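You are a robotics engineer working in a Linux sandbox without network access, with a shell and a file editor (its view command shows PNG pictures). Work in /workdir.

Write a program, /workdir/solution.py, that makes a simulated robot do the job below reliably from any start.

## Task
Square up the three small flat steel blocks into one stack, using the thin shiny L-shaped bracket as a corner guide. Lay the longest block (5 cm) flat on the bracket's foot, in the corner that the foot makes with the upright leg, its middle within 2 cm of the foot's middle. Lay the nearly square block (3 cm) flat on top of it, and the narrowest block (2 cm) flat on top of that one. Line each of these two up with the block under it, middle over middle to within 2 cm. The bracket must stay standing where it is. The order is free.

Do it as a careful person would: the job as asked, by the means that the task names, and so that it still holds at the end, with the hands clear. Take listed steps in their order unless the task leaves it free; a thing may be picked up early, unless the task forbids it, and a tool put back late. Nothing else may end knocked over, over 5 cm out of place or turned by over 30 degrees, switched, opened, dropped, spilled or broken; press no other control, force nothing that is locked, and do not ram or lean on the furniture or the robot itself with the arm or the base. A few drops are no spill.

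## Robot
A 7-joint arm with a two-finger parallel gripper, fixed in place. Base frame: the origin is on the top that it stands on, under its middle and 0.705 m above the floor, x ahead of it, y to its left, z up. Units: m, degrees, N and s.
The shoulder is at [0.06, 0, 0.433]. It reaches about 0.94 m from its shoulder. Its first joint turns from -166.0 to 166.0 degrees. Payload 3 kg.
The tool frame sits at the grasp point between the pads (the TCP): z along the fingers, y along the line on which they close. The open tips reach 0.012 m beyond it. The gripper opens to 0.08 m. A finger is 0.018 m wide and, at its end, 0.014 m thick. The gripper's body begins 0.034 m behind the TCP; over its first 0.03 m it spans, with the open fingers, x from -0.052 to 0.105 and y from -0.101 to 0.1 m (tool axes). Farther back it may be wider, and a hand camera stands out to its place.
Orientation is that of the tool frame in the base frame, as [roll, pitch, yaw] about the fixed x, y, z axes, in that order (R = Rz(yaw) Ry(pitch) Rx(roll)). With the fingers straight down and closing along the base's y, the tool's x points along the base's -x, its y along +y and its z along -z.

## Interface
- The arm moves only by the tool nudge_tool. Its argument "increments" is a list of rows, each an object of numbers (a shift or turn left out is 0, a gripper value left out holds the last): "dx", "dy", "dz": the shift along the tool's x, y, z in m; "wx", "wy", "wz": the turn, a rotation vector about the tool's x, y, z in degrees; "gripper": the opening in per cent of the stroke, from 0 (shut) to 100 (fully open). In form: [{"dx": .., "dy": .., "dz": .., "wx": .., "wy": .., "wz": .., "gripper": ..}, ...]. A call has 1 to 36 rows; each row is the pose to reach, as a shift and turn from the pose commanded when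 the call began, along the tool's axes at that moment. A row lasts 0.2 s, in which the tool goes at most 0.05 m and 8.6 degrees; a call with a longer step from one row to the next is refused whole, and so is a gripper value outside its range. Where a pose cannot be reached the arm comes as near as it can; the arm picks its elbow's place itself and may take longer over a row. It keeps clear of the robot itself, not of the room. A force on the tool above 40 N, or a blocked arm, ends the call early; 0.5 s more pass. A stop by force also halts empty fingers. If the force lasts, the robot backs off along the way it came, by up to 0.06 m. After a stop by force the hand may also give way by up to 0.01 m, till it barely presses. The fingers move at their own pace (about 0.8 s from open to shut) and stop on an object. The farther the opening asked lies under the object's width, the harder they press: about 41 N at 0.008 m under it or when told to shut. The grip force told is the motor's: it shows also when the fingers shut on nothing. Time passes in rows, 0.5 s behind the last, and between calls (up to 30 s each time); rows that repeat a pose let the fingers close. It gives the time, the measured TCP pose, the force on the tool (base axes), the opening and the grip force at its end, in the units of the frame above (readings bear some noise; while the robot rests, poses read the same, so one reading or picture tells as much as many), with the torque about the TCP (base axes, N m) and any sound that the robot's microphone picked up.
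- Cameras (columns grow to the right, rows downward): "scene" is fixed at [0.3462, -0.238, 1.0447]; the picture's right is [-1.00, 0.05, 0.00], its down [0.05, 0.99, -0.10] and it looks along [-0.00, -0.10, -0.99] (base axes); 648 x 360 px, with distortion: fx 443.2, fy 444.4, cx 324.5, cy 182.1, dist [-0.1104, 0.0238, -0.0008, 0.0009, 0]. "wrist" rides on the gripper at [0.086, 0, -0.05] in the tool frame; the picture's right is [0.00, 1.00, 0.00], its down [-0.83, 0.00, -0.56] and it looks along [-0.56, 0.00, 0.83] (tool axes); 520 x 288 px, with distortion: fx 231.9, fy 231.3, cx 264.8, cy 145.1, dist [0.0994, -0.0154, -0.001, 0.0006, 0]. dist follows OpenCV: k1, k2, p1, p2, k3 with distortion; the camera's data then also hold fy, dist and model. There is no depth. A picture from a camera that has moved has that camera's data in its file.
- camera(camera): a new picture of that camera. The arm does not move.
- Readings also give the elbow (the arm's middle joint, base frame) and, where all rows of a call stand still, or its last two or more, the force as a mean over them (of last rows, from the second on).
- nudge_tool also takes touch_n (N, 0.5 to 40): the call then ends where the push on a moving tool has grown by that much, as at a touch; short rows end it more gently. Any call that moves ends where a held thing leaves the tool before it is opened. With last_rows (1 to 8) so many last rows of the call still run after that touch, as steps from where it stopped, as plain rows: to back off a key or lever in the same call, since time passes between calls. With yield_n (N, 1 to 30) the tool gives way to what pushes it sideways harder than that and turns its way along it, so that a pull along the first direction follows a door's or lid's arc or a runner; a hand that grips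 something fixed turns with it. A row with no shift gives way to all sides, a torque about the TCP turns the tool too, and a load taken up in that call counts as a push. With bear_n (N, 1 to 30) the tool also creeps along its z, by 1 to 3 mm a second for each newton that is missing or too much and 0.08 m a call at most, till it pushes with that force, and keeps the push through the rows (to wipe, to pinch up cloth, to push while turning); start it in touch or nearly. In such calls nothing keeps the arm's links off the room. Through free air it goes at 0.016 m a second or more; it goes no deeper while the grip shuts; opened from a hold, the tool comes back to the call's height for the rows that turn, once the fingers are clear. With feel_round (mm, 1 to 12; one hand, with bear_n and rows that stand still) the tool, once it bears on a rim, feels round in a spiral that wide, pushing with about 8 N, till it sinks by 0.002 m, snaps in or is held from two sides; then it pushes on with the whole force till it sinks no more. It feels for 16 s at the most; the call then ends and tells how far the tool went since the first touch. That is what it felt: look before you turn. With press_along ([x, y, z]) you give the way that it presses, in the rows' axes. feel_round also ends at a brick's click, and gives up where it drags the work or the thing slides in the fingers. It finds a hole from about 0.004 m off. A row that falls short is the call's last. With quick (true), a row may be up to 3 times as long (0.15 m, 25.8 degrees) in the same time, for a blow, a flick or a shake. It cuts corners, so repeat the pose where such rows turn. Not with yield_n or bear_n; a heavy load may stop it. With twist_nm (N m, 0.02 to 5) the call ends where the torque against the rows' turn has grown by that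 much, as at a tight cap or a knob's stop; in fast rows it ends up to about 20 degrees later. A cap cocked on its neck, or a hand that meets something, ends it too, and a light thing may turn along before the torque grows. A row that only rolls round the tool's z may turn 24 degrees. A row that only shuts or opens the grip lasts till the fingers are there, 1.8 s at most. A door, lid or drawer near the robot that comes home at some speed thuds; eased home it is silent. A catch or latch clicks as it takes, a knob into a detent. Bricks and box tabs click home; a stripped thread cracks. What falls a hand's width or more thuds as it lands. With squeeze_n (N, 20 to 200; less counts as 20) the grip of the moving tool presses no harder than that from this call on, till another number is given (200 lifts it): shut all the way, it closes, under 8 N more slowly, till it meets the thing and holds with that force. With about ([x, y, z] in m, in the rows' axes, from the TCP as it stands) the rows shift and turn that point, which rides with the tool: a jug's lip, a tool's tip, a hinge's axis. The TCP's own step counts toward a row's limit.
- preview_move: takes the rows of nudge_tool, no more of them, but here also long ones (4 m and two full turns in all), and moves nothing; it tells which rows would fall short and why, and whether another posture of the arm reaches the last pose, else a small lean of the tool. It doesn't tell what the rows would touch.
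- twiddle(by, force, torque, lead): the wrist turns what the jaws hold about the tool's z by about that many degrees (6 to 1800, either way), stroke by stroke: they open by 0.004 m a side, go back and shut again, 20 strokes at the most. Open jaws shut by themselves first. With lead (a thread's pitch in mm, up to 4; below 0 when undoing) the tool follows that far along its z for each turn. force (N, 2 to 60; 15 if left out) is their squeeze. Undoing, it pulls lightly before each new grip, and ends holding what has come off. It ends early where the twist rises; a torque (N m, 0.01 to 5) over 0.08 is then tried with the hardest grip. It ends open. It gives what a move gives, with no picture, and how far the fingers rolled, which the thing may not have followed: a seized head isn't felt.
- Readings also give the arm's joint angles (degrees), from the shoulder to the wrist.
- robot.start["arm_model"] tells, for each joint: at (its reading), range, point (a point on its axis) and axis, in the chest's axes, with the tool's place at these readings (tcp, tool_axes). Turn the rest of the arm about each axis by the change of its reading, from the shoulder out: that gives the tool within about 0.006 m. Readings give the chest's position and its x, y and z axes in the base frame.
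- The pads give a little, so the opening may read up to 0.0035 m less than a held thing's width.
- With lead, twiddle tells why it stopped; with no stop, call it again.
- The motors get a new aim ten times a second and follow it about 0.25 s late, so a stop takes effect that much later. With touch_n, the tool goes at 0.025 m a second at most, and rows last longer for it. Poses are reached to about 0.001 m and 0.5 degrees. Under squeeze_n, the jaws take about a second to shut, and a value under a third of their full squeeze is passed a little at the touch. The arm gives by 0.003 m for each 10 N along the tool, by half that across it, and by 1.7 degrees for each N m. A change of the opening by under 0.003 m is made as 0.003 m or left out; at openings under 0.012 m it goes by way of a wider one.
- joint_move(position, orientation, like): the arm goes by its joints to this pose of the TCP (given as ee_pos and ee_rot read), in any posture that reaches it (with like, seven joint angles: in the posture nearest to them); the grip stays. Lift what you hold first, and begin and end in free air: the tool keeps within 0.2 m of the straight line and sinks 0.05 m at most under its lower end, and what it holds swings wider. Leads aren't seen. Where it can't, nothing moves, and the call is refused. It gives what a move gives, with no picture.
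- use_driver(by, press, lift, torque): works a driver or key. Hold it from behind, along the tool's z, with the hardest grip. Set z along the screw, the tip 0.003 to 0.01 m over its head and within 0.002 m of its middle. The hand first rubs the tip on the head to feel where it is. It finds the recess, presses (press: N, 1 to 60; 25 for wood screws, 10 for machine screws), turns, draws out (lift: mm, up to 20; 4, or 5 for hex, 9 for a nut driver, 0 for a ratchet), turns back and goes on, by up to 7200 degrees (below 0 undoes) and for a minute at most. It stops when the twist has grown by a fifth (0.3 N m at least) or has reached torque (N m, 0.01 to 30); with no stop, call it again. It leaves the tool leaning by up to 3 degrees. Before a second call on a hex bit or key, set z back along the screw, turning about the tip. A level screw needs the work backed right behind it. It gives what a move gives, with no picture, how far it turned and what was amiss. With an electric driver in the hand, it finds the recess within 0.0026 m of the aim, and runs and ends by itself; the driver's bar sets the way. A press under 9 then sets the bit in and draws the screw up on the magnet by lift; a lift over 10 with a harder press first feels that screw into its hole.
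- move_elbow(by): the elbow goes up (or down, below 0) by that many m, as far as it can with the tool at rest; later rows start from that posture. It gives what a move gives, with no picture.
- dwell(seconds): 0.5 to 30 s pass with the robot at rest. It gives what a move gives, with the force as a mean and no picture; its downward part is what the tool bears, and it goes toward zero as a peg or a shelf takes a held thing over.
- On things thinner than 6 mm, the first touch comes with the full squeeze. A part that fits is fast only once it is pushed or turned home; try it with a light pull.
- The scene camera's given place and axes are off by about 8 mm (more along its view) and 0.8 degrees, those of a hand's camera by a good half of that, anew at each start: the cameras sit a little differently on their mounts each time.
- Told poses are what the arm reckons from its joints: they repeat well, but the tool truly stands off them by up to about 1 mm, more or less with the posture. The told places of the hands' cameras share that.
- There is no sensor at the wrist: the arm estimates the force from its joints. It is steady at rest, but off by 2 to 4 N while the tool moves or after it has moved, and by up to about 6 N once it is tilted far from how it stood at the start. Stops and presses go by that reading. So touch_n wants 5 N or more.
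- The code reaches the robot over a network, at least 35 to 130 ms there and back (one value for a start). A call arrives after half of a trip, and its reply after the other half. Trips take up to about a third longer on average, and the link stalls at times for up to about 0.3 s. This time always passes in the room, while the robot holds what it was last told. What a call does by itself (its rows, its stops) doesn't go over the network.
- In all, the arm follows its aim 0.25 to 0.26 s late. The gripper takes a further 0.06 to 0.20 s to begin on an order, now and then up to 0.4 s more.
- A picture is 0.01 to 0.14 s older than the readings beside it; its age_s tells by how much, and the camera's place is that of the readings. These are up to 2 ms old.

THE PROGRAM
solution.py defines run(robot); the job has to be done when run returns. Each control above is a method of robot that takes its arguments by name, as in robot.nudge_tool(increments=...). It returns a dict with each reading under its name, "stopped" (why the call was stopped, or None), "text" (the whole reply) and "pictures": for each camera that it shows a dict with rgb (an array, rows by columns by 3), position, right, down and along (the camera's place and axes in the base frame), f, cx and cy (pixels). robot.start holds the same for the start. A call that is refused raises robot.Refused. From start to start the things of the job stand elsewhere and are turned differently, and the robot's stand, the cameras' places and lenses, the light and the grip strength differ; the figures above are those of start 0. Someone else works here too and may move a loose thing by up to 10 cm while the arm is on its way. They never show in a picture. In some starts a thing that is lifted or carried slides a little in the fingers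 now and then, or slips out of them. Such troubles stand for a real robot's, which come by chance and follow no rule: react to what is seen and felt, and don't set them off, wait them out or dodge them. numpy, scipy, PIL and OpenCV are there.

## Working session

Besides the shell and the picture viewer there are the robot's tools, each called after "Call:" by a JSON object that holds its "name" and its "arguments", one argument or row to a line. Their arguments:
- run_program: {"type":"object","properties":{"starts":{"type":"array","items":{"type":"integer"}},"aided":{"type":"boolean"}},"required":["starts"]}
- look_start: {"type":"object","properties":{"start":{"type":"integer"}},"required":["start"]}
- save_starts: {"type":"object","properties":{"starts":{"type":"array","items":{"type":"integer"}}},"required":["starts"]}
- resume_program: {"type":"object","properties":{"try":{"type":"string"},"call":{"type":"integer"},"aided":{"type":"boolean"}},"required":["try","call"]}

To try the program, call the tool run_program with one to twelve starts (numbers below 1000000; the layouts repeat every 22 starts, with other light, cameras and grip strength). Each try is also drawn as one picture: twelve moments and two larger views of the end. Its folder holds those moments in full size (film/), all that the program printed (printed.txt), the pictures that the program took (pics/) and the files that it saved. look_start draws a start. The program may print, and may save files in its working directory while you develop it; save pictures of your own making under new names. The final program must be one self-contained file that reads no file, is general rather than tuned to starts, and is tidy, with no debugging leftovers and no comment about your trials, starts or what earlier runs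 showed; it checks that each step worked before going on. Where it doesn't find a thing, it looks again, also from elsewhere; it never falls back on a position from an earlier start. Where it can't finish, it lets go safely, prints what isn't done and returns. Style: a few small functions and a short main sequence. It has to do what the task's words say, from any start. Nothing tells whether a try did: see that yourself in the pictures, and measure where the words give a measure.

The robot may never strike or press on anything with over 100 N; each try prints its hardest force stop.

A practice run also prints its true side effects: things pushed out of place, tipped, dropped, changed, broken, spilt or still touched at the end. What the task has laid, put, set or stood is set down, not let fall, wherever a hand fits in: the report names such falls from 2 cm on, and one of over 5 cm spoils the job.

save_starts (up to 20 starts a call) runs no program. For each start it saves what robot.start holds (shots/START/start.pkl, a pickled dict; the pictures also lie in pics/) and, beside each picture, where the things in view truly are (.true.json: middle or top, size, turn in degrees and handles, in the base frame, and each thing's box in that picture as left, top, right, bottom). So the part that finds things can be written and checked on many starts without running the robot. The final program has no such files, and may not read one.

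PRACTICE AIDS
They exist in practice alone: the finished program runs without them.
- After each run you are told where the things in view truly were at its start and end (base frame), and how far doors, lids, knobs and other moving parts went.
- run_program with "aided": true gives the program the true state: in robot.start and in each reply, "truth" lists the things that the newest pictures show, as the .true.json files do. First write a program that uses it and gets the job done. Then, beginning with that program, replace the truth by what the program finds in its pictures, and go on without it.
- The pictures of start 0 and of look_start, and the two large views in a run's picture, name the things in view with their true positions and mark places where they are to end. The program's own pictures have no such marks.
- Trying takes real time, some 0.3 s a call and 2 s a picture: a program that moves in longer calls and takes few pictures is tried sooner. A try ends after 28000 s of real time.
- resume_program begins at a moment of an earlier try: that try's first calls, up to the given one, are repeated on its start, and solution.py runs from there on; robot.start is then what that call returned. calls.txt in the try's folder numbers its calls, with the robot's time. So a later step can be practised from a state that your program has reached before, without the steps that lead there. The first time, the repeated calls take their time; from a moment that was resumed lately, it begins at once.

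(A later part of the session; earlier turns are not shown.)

Call:
{"name": "run_program", "arguments": {
  "starts": [451,452,453,454,455,456,457,458,459,460,461]
}}

```text
start 451: the program ran to its end; ended at 202 s after 118 calls; force stops 0; side effects: none; picture: runs/044_start451/film.png
truly, at the start (base frame, m): 50 mm gauge block middle [0.758, 0.08, 0.005], turned -89.0 degrees; angle bracket middle [0.405, -0.051, 0.03], turned -92.0 degrees; 30 mm gauge block middle [0.29, -0.06, 0.005], turned 45.0 degrees; 20 mm gauge block middle [0.361, 0.092, 0.005], turned 87.0 degrees; lens shutter middle [0.376, 0.307, 0.037], slid to 0.0 (shut 0.0, open 0.034); red scanner panel middle [0.251, 0.32, 0.05], turned 0.0 degrees; scanner power key middle [0.211, 0.198, 0.07], slid to -0.0 (shut 0.0, open 0.002); scanner scan key middle [0.211, 0.238, 0.07], slid to -0.0 (shut 0.0, open 0.002); turntable plate middle [0.72, 0.33, 0.037], turned to 0.0 degrees (shut 0.0, open 360.0); scanning turntable middle [0.72, 0.315, 0.015], turned 0.0 degrees; turntable switch middle [0.786, 0.208, 0.039], slid to 0.0 (shut 0.0, open 0.018); bright steel bracket middle [0.55, 0.56, 0.02], turned 0.0 degrees
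truly, at the end (base frame, m): 50 mm gauge block middle [0.405, -0.049, 0.007], turned -92.0 degrees; angle bracket middle [0.405, -0.051, 0.03], turned -92.0 degrees; 30 mm gauge block middle [0.405, -0.048, 0.016], turned -92.0 degrees; 20 mm gauge block middle [0.404, -0.049, 0.025], turned 89.0 degrees; scanner power key middle [0.211, 0.198, 0.07], slid to -0.0 (shut 0.0, open 0.002); scanner scan key middle [0.211, 0.238, 0.07], slid to -0.0 (shut 0.0, open 0.002); lens shutter middle [0.376, 0.307, 0.037], slid to 0.0 (shut 0.0, open 0.034); red scanner panel middle [0.251, 0.32, 0.05], turned 0.0 degrees
truly, parts that move: lens shutter slides from 0 (shut) to 34 (open) mm: 0 at the start, 0 to 0 on the way, 0 at the end; scanner power key slides from 0 (shut) to 2 (open) mm: -0 at the start, -0 to -0 on the way, -0 at the end; scanner scan key slides from 0 (shut) to 2 (open) mm: -0 at the start, -0 to -0 on the way, -0 at the end; turntable plate turns from 0 (shut) to 360 (open) degrees: 0 at the start, 0 to 0 on the way, 0 at the end; turntable switch slides from 0 (shut) to 18 (open) mm: 0 at the start, 0 to 0 on the way, 0 at the end

start 452: the program ran to its end; ended at 375 s after 202 calls; force stops 0; side effects: none; picture: runs/044_start452/film.png
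truly, at the start (base frame, m): 50 mm gauge block middle [0.707, -0.02, 0.005], turned -129.0 degrees; angle bracket middle [0.597, 0.112, 0.03], turned 96.0 degrees; 30 mm gauge block middle [0.457, -0.067, 0.005], turned 47.0 degrees; 20 mm gauge block middle [0.631, -0.044, 0.005], turned -98.0 degrees
truly, at the end (base frame, m): 50 mm gauge block middle [0.597, 0.11, 0.007], turned 96.0 degrees; angle bracket middle [0.597, 0.112, 0.03], turned 96.0 degrees; 30 mm gauge block middle [0.597, 0.108, 0.016], turned -83.0 degrees; 20 mm gauge block middle [0.598, 0.108, 0.025], turned -83.0 degrees; turntable plate middle [0.77, 0.33, 0.037], turned to 0.0 degrees (shut 0.0, open 360.0); scanning turntable middle [0.77, 0.315, 0.015], turned 0.0 degrees; lens shutter middle [0.426, 0.307, 0.037], slid to 0.0 (shut 0.0, open 0.034); red scanner panel middle [0.301, 0.32, 0.05], turned 0.0 degrees; scanner power key middle [0.261, 0.198, 0.07], slid to -0.0 (shut 0.0, open 0.002); scanner scan key middle [0.261, 0.238, 0.07], slid to -0.0 (shut 0.0, open 0.002)
truly, parts that move: scanner power key slides from 0 (shut) to 2 (open) mm: -0 at the start, -0 to -0 on the way, -0 at the end; scanner scan key slides from 0 (shut) to 2 (open) mm: -0 at the start, -0 to -0 on the way, -0 at the end; lens shutter slides from 0 (shut) to 34 (open) mm: 0 at the start, 0 to 0 on the way, 0 at the end; turntable plate turns from 0 (shut) to 360 (open) degrees: 0 at the start, 0 to 0 on the way, 0 at the end; battery latch turns from 0 (shut) to 90 (open) degrees: 0 at the start, 0 to 0 on the way, 0 at the end; turntable switch slides from 0 (shut) to 18 (open) mm: 0 at the start, 0 to 0 on the way, 0 at the end
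Setback: a block slipped out of the fingers
Setback: a block slipped out of the fingers

start 453: the program ran to its end; ended at 628 s after 382 calls; force stops 0; side effects: none; picture: runs/044_start453/film.png
truly, at the start (base frame, m): 50 mm gauge block middle [0.879, 0.083, 0.005], turned 32.0 degrees; angle bracket middle [0.769, 0.047, 0.03], turned -147.0 degrees; 30 mm gauge block middle [0.421, 0.105, 0.005], turned 87.0 degrees; 20 mm gauge block middle [0.572, 0.078, 0.005], turned -126.0 degrees; scanner power key middle [0.411, 0.198, 0.07], slid to -0.0 (shut 0.0, open 0.002)
truly, at the end (base frame, m): 50 mm gauge block middle [0.773, 0.05, 0.007], turned 34.0 degrees; angle bracket middle [0.772, 0.048, 0.03], turned -146.0 degrees; 30 mm gauge block middle [0.773, 0.049, 0.016], turned -147.0 degrees; 20 mm gauge block middle [0.773, 0.048, 0.025], turned -147.0 degrees; turntable switch middle [0.986, 0.208, 0.039], slid to 0.0 (shut 0.0, open 0.018); scanning turntable middle [0.92, 0.315, 0.015], turned 0.0 degrees; turntable plate middle [0.92, 0.33, 0.037], turned to 0.0 degrees (shut 0.0, open 360.0); red scanner panel middle [0.451, 0.32, 0.05], turned 0.0 degrees; primed door hinge half middle [1.11, 0.22, 0.029], turned 20.0 degrees
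truly, parts that move: scanner power key slides from 0 (shut) to 2 (open) mm: -0 at the start, -0 to -0 on the way, -0 at the end; scanner scan key slides from 0 (shut) to 2 (open) mm: -0 at the start, -0 to -0 on the way, -0 at the end; lens shutter slides from 0 (shut) to 34 (open) mm: 0 at the start, 0 to 0 on the way, 0 at the end; battery latch turns from 0 (shut) to 90 (open) degrees: 0 at the start, 0 to 0 on the way, 0 at the end; turntable switch slides from 0 (shut) to 18 (open) mm: 0 at the start, 0 to 0 on the way, 0 at the end; turntable plate turns from 0 (shut) to 360 (open) degrees: 0 at the start, 0 to 0 on the way, 0 at the end
Setback: the 3 cm block is not where it was
Setback: a block slipped out of the fingers
Setback: a block slipped out of the fingers
Setback: a block slipped out of the fingers
Setback: a block slipped out of the fingers

start 454: the program ran to its end; ended at 198 s after 115 calls; force stops 0; side effects: none; picture: runs/044_start454/film.png
truly, at the start (base frame, m): 50 mm gauge block middle [0.624, -0.112, 0.005], turned 162.0 degrees; angle bracket middle [0.708, -0.094, 0.03], turned 164.0 degrees; 30 mm gauge block middle [0.619, 0.041, 0.005], turned 18.0 degrees; 20 mm gauge block middle [0.378, -0.081, 0.005], turned -157.0 degrees
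truly, at the end (base frame, m): 50 mm gauge block middle [0.711, -0.095, 0.007], turned -17.0 degrees; angle bracket middle [0.709, -0.094, 0.03], turned 163.0 degrees; 30 mm gauge block middle [0.712, -0.095, 0.016], turned -17.0 degrees; 20 mm gauge block middle [0.712, -0.095, 0.025], turned -16.0 degrees; turntable switch middle [0.786, 0.208, 0.039], slid to 0.0 (shut 0.0, open 0.018); primed door hinge half middle [0.91, 0.22, 0.029], turned 20.0 degrees; scanning turntable middle [0.72, 0.315, 0.015], turned 0.0 degrees; turntable plate middle [0.72, 0.33, 0.037], turned to 0.0 degrees (shut 0.0, open 360.0)
truly, parts that move: scanner power key slides from 0 (shut) to 2 (open) mm: -0 at the start, -0 to -0 on the way, -0 at the end; turntable switch slides from 0 (shut) to 18 (open) mm: 0 at the start, 0 to 0 on the way, 0 at the end; lens shutter slides from 0 (shut) to 34 (open) mm: 0 at the start, 0 to 0 on the way, 0 at the end; turntable plate turns from 0 (shut) to 360 (open) degrees: 0 at the start, 0 to 0 on the way, 0 at the end

start 455: the program ran to its end; ended at 211 s after 119 calls; force stops 0; side effects: none; picture: runs/044_start455/film.png
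truly, at the start (base frame, m): 50 mm gauge block middle [0.892, 0.056, 0.005], turned -42.0 degrees; angle bracket middle [0.497, 0.091, 0.03], turned 20.0 degrees; 30 mm gauge block middle [0.633, -0.019, 0.005], turned -26.0 degrees; 20 mm gauge block middle [0.703, 0.026, 0.005], turned 84.0 degrees; lens shutter middle [0.376, 0.307, 0.037], slid to 0.0 (shut 0.0, open 0.034); red scanner panel middle [0.251, 0.32, 0.05], turned 0.0 degrees; scanner scan key middle [0.211, 0.238, 0.07], slid to -0.0 (shut 0.0, open 0.002); scanner power key middle [0.211, 0.198, 0.07], slid to -0.0 (shut 0.0, open 0.002); turntable plate middle [0.72, 0.33, 0.037], turned to 0.0 degrees (shut 0.0, open 360.0); bright steel bracket middle [0.55, 0.56, 0.02], turned 0.0 degrees; scanning turntable middle [0.72, 0.315, 0.015], turned 0.0 degrees
truly, at the end (base frame, m): 50 mm gauge block middle [0.495, 0.09, 0.007], turned -160.0 degrees; angle bracket middle [0.497, 0.091, 0.03], turned 20.0 degrees; 30 mm gauge block middle [0.495, 0.09, 0.016], turned -160.0 degrees; 20 mm gauge block middle [0.494, 0.091, 0.025], turned 20.0 degrees; lens shutter middle [0.376, 0.307, 0.037], slid to 0.0 (shut 0.0, open 0.034); turntable switch middle [0.786, 0.208, 0.039], slid to 0.0 (shut 0.0, open 0.018); scanning turntable middle [0.72, 0.315, 0.015], turned 0.0 degrees; turntable plate middle [0.72, 0.33, 0.037], turned to 0.0 degrees (shut 0.0, open 360.0); scanner power key middle [0.211, 0.198, 0.07], slid to -0.0 (shut 0.0, open 0.002); red scanner panel middle [0.251, 0.32, 0.05], turned 0.0 degrees; primed door hinge half middle [0.91, 0.22, 0.029], turned 20.0 degrees
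truly, parts that move: lens shutter slides from 0 (shut) to 34 (open) mm: 0 at the start, 0 to 0 on the way, 0 at the end; scanner scan key slides from 0 (shut) to 2 (open) mm: -0 at the start, -0 to -0 on the way, -0 at the end; scanner power key slides from 0 (shut) to 2 (open) mm: -0 at the start, -0 to -0 on the way, -0 at the end; turntable plate turns from 0 (shut) to 360 (open) degrees: 0 at the start, 0 to 0 on the way, 0 at the end; turntable switch slides from 0 (shut) to 18 (open) mm: 0 at the start, 0 to 0 on the way, 0 at the end

start 456: the program ran to its end; ended at 217 s after 128 calls; force stops 0; side effects: none; picture: runs/044_start456/film.png
truly, at the start (base frame, m): 50 mm gauge block middle [0.532, -0.673, 0.005], turned 169.0 degrees; angle bracket middle [0.234, -0.303, 0.03], turned -178.0 degrees; 30 mm gauge block middle [0.258, -0.17, 0.005], turned -89.0 degrees; 20 mm gauge block middle [0.289, -0.442, 0.005], turned 6.0 degrees
truly, at the end (base frame, m): 50 mm gauge block middle [0.238, -0.303, 0.007], turned -178.0 degrees; angle bracket middle [0.236, -0.303, 0.03], turned -178.0 degrees; 30 mm gauge block middle [0.239, -0.303, 0.016], turned -178.0 degrees; 20 mm gauge block middle [0.24, -0.304, 0.025], turned 3.0 degrees; scanner power key middle [0.218, 0.062, 0.07], slid to -0.0 (shut 0.0, open 0.002); scanner scan key middle [0.247, 0.09, 0.07], slid to -0.0 (shut 0.0, open 0.002); lens shutter middle [0.412, 0.022, 0.037], slid to 0.0 (shut 0.0, open 0.034); red scanner panel middle [0.333, 0.12, 0.05], turned -45.0 degrees; turntable switch middle [0.632, -0.338, 0.039], slid to 0.0 (shut 0.0, open 0.018)
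truly, parts that move: scanner power key slides from 0 (shut) to 2 (open) mm: -0 at the start, -0 to -0 on the way, -0 at the end; scanner scan key slides from 0 (shut) to 2 (open) mm: -0 at the start, -0 to -0 on the way, -0 at the end; lens shutter slides from 0 (shut) to 34 (open) mm: 0 at the start, 0 to 0 on the way, 0 at the end; turntable switch slides from 0 (shut) to 18 (open) mm: 0 at the start, 0 to 0 on the way, 0 at the end; turntable plate turns from 0 (shut) to 360 (open) degrees: 0 at the start, 0 to 0 on the way, 0 at the end

start 457: the program ran to its end; ended at 367 s after 211 calls; force stops 0; side effects: none; picture: runs/044_start457/film.png
truly, at the start (base frame, m): 50 mm gauge block middle [0.886, 0.023, 0.005], turned -34.0 degrees; angle bracket middle [0.502, 0.025, 0.03], turned -96.0 degrees; 30 mm gauge block middle [0.317, 0.058, 0.005], turned -148.0 degrees; 20 mm gauge block middle [0.7, -0.099, 0.005], turned 76.0 degrees; turntable switch middle [0.786, 0.208, 0.039], slid to 0.0 (shut 0.0, open 0.018); lens shutter middle [0.376, 0.307, 0.037], slid to 0.0 (shut 0.0, open 0.034); scanning turntable middle [0.72, 0.315, 0.015], turned 0.0 degrees; turntable plate middle [0.72, 0.33, 0.037], turned to 0.0 degrees (shut 0.0, open 360.0); scanner power key middle [0.211, 0.198, 0.07], slid to -0.0 (shut 0.0, open 0.002)
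truly, at the end (base frame, m): 50 mm gauge block middle [0.502, 0.027, 0.007], turned 84.0 degrees; angle bracket middle [0.502, 0.025, 0.03], turned -96.0 degrees; 30 mm gauge block middle [0.503, 0.027, 0.016], turned -95.0 degrees; 20 mm gauge block middle [0.503, 0.028, 0.025], turned -96.0 degrees; scanner power key middle [0.211, 0.198, 0.07], slid to -0.0 (shut 0.0, open 0.002); lens shutter middle [0.376, 0.307, 0.037], slid to 0.0 (shut 0.0, open 0.034); scanner scan key middle [0.211, 0.238, 0.07], slid to -0.0 (shut 0.0, open 0.002); red scanner panel middle [0.251, 0.32, 0.05], turned 0.0 degrees; turntable switch middle [0.786, 0.208, 0.039], slid to 0.0 (shut 0.0, open 0.018); scanning turntable middle [0.72, 0.315, 0.015], turned 0.0 degrees; turntable plate middle [0.72, 0.33, 0.037], turned to 0.0 degrees (shut 0.0, open 360.0)
truly, parts that move: turntable switch slides from 0 (shut) to 18 (open) mm: 0 at the start, 0 to 0 on the way, 0 at the end; lens shutter slides from 0 (shut) to 34 (open) mm: 0 at the start, 0 to 0 on the way, 0 at the end; turntable plate turns from 0 (shut) to 360 (open) degrees: 0 at the start, 0 to 0 on the way, 0 at the end; scanner power key slides from 0 (shut) to 2 (open) mm: -0 at the start, -0 to -0 on the way, -0 at the end; scanner scan key slides from 0 (shut) to 2 (open) mm: -0 at the start, -0 to -0 on the way, -0 at the end; battery latch turns from 0 (shut) to 90 (open) degrees: 0 at the start, 0 to 0 on the way, 0 at the end
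Setback: a block slipped out of the fingers
Setback: a block slipped out of the fingers

start 458: the program ran to its end; ended at 224 s after 130 calls; force stops 0; side effects: none; picture: runs/044_start458/film.png
truly, at the start (base frame, m): 50 mm gauge block middle [0.882, -0.108, 0.005], turned 118.0 degrees; angle bracket middle [0.615, -0.042, 0.03], turned 154.0 degrees; 30 mm gauge block middle [0.296, -0.108, 0.005], turned -82.0 degrees; 20 mm gauge block middle [0.679, 0.018, 0.005], turned 7.0 degrees
truly, at the end (base frame, m): 50 mm gauge block middle [0.617, -0.041, 0.007], turned 154.0 degrees; angle bracket middle [0.615, -0.042, 0.03], turned 154.0 degrees; 30 mm gauge block middle [0.618, -0.043, 0.016], turned 154.0 degrees; 20 mm gauge block middle [0.618, -0.042, 0.025], turned 153.0 degrees; turntable switch middle [0.786, 0.208, 0.039], slid to 0.0 (shut 0.0, open 0.018); scanning turntable middle [0.72, 0.315, 0.015], turned 0.0 degrees; turntable plate middle [0.72, 0.33, 0.037], turned to 0.0 degrees (shut 0.0, open 360.0); primed door hinge half middle [0.91, 0.22, 0.029], turned 20.0 degrees; lens shutter middle [0.376, 0.307, 0.037], slid to 0.0 (shut 0.0, open 0.034)
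truly, parts that move: turntable switch slides from 0 (shut) to 18 (open) mm: 0 at the start, 0 to 0 on the way, 0 at the end; lens shutter slides from 0 (shut) to 34 (open) mm: 0 at the start, 0 to 0 on the way, 0 at the end; turntable plate turns from 0 (shut) to 360 (open) degrees: 0 at the start, 0 to 0 on the way, 0 at the end; matting spray trigger turns from 0 (shut) to 20 (open) degrees: -0 at the start, -0 to -0 on the way, -0 at the end; battery latch turns from 0 (shut) to 90 (open) degrees: 0 at the start, 0 to 0 on the way, 0 at the end

start 459: the program ran to its end; ended at 213 s after 129 calls; force stops 0; side effects: none; picture: runs/044_start459/film.png
truly, at the start (base frame, m): 50 mm gauge block middle [0.72, -0.077, 0.005], turned -66.0 degrees; angle bracket middle [0.813, 0.091, 0.03], turned -161.0 degrees; 30 mm gauge block middle [0.282, 0.041, 0.005], turned -18.0 degrees; 20 mm gauge block middle [0.355, -0.106, 0.005], turned 141.0 degrees; lens shutter middle [0.376, 0.307, 0.037], slid to 0.0 (shut 0.0, open 0.034); red scanner panel middle [0.251, 0.32, 0.05], turned 0.0 degrees; turntable plate middle [0.72, 0.33, 0.037], turned to 0.0 degrees (shut 0.0, open 360.0); scanning turntable middle [0.72, 0.315, 0.015], turned 0.0 degrees; turntable switch middle [0.786, 0.208, 0.039], slid to 0.0 (shut 0.0, open 0.018); battery latch middle [0.206, 0.405, 0.106], turned to 0.0 degrees (shut 0.0, open 90.0); battery pack middle [0.206, 0.425, 0.084], turned 0.0 degrees
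truly, at the end (base frame, m): 50 mm gauge block middle [0.817, 0.093, 0.007], turned 18.0 degrees; angle bracket middle [0.816, 0.092, 0.03], turned -161.0 degrees; 30 mm gauge block middle [0.82, 0.094, 0.016], turned -162.0 degrees; 20 mm gauge block middle [0.818, 0.094, 0.025], turned 18.0 degrees; primed door hinge half middle [0.91, 0.22, 0.029], turned 20.0 degrees; turntable plate middle [0.72, 0.33, 0.037], turned to 0.0 degrees (shut 0.0, open 360.0); scanning turntable middle [0.72, 0.315, 0.015], turned 0.0 degrees; cast bearing flange middle [0.92, 0.36, 0.025], turned 0.0 degrees; microfibre cloth middle [1.127, 0.248, 0.003], its own corners [[1.027, 0.145, 0.003], [1.224, 0.146, 0.003], [1.224, 0.344, 0.003], [1.027, 0.343, 0.004]], 100% lying open; lab beaker middle [0.8, 0.52, 0.048], turned 0.0 degrees; door latch housing middle [0.938, 0.498, 0.026], turned -15.0 degrees
truly, parts that move: lens shutter slides from 0 (shut) to 34 (open) mm: 0 at the start, 0 to 0 on the way, 0 at the end; turntable plate turns from 0 (shut) to 360 (open) degrees: 0 at the start, 0 to 0 on the way, 0 at the end; turntable switch slides from 0 (shut) to 18 (open) mm: 0 at the start, 0 to 0 on the way, 0 at the end; battery latch turns from 0 (shut) to 90 (open) degrees: 0 at the start, 0 to 0 on the way, 0 at the end; scanner power key slides from 0 (shut) to 2 (open) mm: -0 at the start, -0 to -0 on the way, -0 at the end; scanner scan key slides from 0 (shut) to 2 (open) mm: -0 at the start, -0 to -0 on the way, -0 at the end

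start 460: the program ran to its end; ended at 273 s after 163 calls; force stops 0; side effects: none; picture: runs/044_start460/film.png
truly, at the start (base frame, m): 50 mm gauge block middle [0.502, -0.565, 0.005], turned -158.0 degrees; angle bracket middle [0.364, -0.389, 0.03], turned -148.0 degrees; 30 mm gauge block middle [0.12, -0.223, 0.005], turned 5.0 degrees; 20 mm gauge block middle [0.418, -0.31, 0.005], turned 163.0 degrees; scanner power key middle [0.289, -0.009, 0.07], slid to -0.0 (shut 0.0, open 0.002); scanner scan key middle [0.317, 0.019, 0.07], slid to -0.0 (shut 0.0, open 0.002); lens shutter middle [0.483, -0.049, 0.037], slid to 0.0 (shut 0.0, open 0.034)
truly, at the end (base frame, m): 50 mm gauge block middle [0.367, -0.388, 0.007], turned -148.0 degrees; angle bracket middle [0.364, -0.388, 0.03], turned -148.0 degrees; 30 mm gauge block middle [0.367, -0.388, 0.016], turned -148.0 degrees; 20 mm gauge block middle [0.367, -0.387, 0.025], turned 32.0 degrees; scanner power key middle [0.289, -0.009, 0.07], slid to -0.0 (shut 0.0, open 0.002); lens shutter middle [0.483, -0.049, 0.037], slid to 0.0 (shut 0.0, open 0.034); turntable switch middle [0.703, -0.408, 0.039], slid to 0.0 (shut 0.0, open 0.018); scanner scan key middle [0.317, 0.019, 0.07], slid to -0.0 (shut 0.0, open 0.002); red scanner panel middle [0.403, 0.049, 0.05], turned -45.0 degrees; scanning turntable middle [0.732, -0.286, 0.015], turned -45.0 degrees; turntable plate middle [0.743, -0.275, 0.037], turned to 0.0 degrees (shut 0.0, open 360.0)
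truly, parts that move: scanner power key slides from 0 (shut) to 2 (open) mm: -0 at the start, -0 to -0 on the way, -0 at the end; scanner scan key slides from 0 (shut) to 2 (open) mm: -0 at the start, -0 to -0 on the way, -0 at the end; lens shutter slides from 0 (shut) to 34 (open) mm: 0 at the start, 0 to 0 on the way, 0 at the end; turntable switch slides from 0 (shut) to 18 (open) mm: 0 at the start, 0 to 0 on the way, 0 at the end; turntable plate turns from 0 (shut) to 360 (open) degrees: 0 at the start, 0 to 0 on the way, 0 at the end; battery latch turns from 0 (shut) to 90 (open) degrees: 0 at the start, 0 to 0 on the way, 0 at the end
Setback: the 5 cm block is not where it was

start 461: the program ran to its end; ended at 331 s after 180 calls; force stops 0; side effects: none; picture: runs/044_start461/film.png
truly, at the start (base frame, m): 50 mm gauge block middle [0.768, -0.023, 0.005], turned -96.0 degrees; angle bracket middle [0.616, 0.006, 0.03], turned 18.0 degrees; 30 mm gauge block middle [0.607, 0.073, 0.005], turned -27.0 degrees; 20 mm gauge block middle [0.32, -0.066, 0.005], turned 0.0 degrees; turntable switch middle [0.786, 0.208, 0.039], slid to 0.0 (shut 0.0, open 0.018); scanning turntable middle [0.72, 0.315, 0.015], turned 0.0 degrees; turntable plate middle [0.72, 0.33, 0.037], turned to 0.0 degrees (shut 0.0, open 360.0); scanner power key middle [0.211, 0.198, 0.07], slid to -0.0 (shut 0.0, open 0.002); scanner scan key middle [0.211, 0.238, 0.07], slid to -0.0 (shut 0.0, open 0.002); red scanner panel middle [0.251, 0.32, 0.05], turned 0.0 degrees; primed door hinge half middle [0.91, 0.22, 0.029], turned 20.0 degrees
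truly, at the end (base frame, m): 50 mm gauge block middle [0.614, 0.005, 0.007], turned 18.0 degrees; angle bracket middle [0.616, 0.006, 0.03], turned 18.0 degrees; 30 mm gauge block middle [0.614, 0.005, 0.016], turned -162.0 degrees; 20 mm gauge block middle [0.614, 0.005, 0.025], turned 18.0 degrees; turntable switch middle [0.786, 0.208, 0.039], slid to 0.0 (shut 0.0, open 0.018); scanning turntable middle [0.72, 0.315, 0.015], turned 0.0 degrees; turntable plate middle [0.72, 0.33, 0.037], turned to 0.0 degrees (shut 0.0, open 360.0); primed door hinge half middle [0.91, 0.22, 0.029], turned 20.0 degrees; lens shutter middle [0.376, 0.307, 0.037], slid to 0.0 (shut 0.0, open 0.034)
truly, parts that move: turntable switch slides from 0 (shut) to 18 (open) mm: 0 at the start, 0 to 0 on the way, 0 at the end; turntable plate turns from 0 (shut) to 360 (open) degrees: 0 at the start, 0 to 0 on the way, 0 at the end; scanner power key slides from 0 (shut) to 2 (open) mm: -0 at the start, -0 to -0 on the way, -0 at the end; scanner scan key slides from 0 (shut) to 2 (open) mm: -0 at the start, -0 to -0 on the way, -0 at the end; lens shutter slides from 0 (shut) to 34 (open) mm: 0 at the start, 0 to 0 on the way, 0 at the end
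Setback: a block slipped out of the fingers
```

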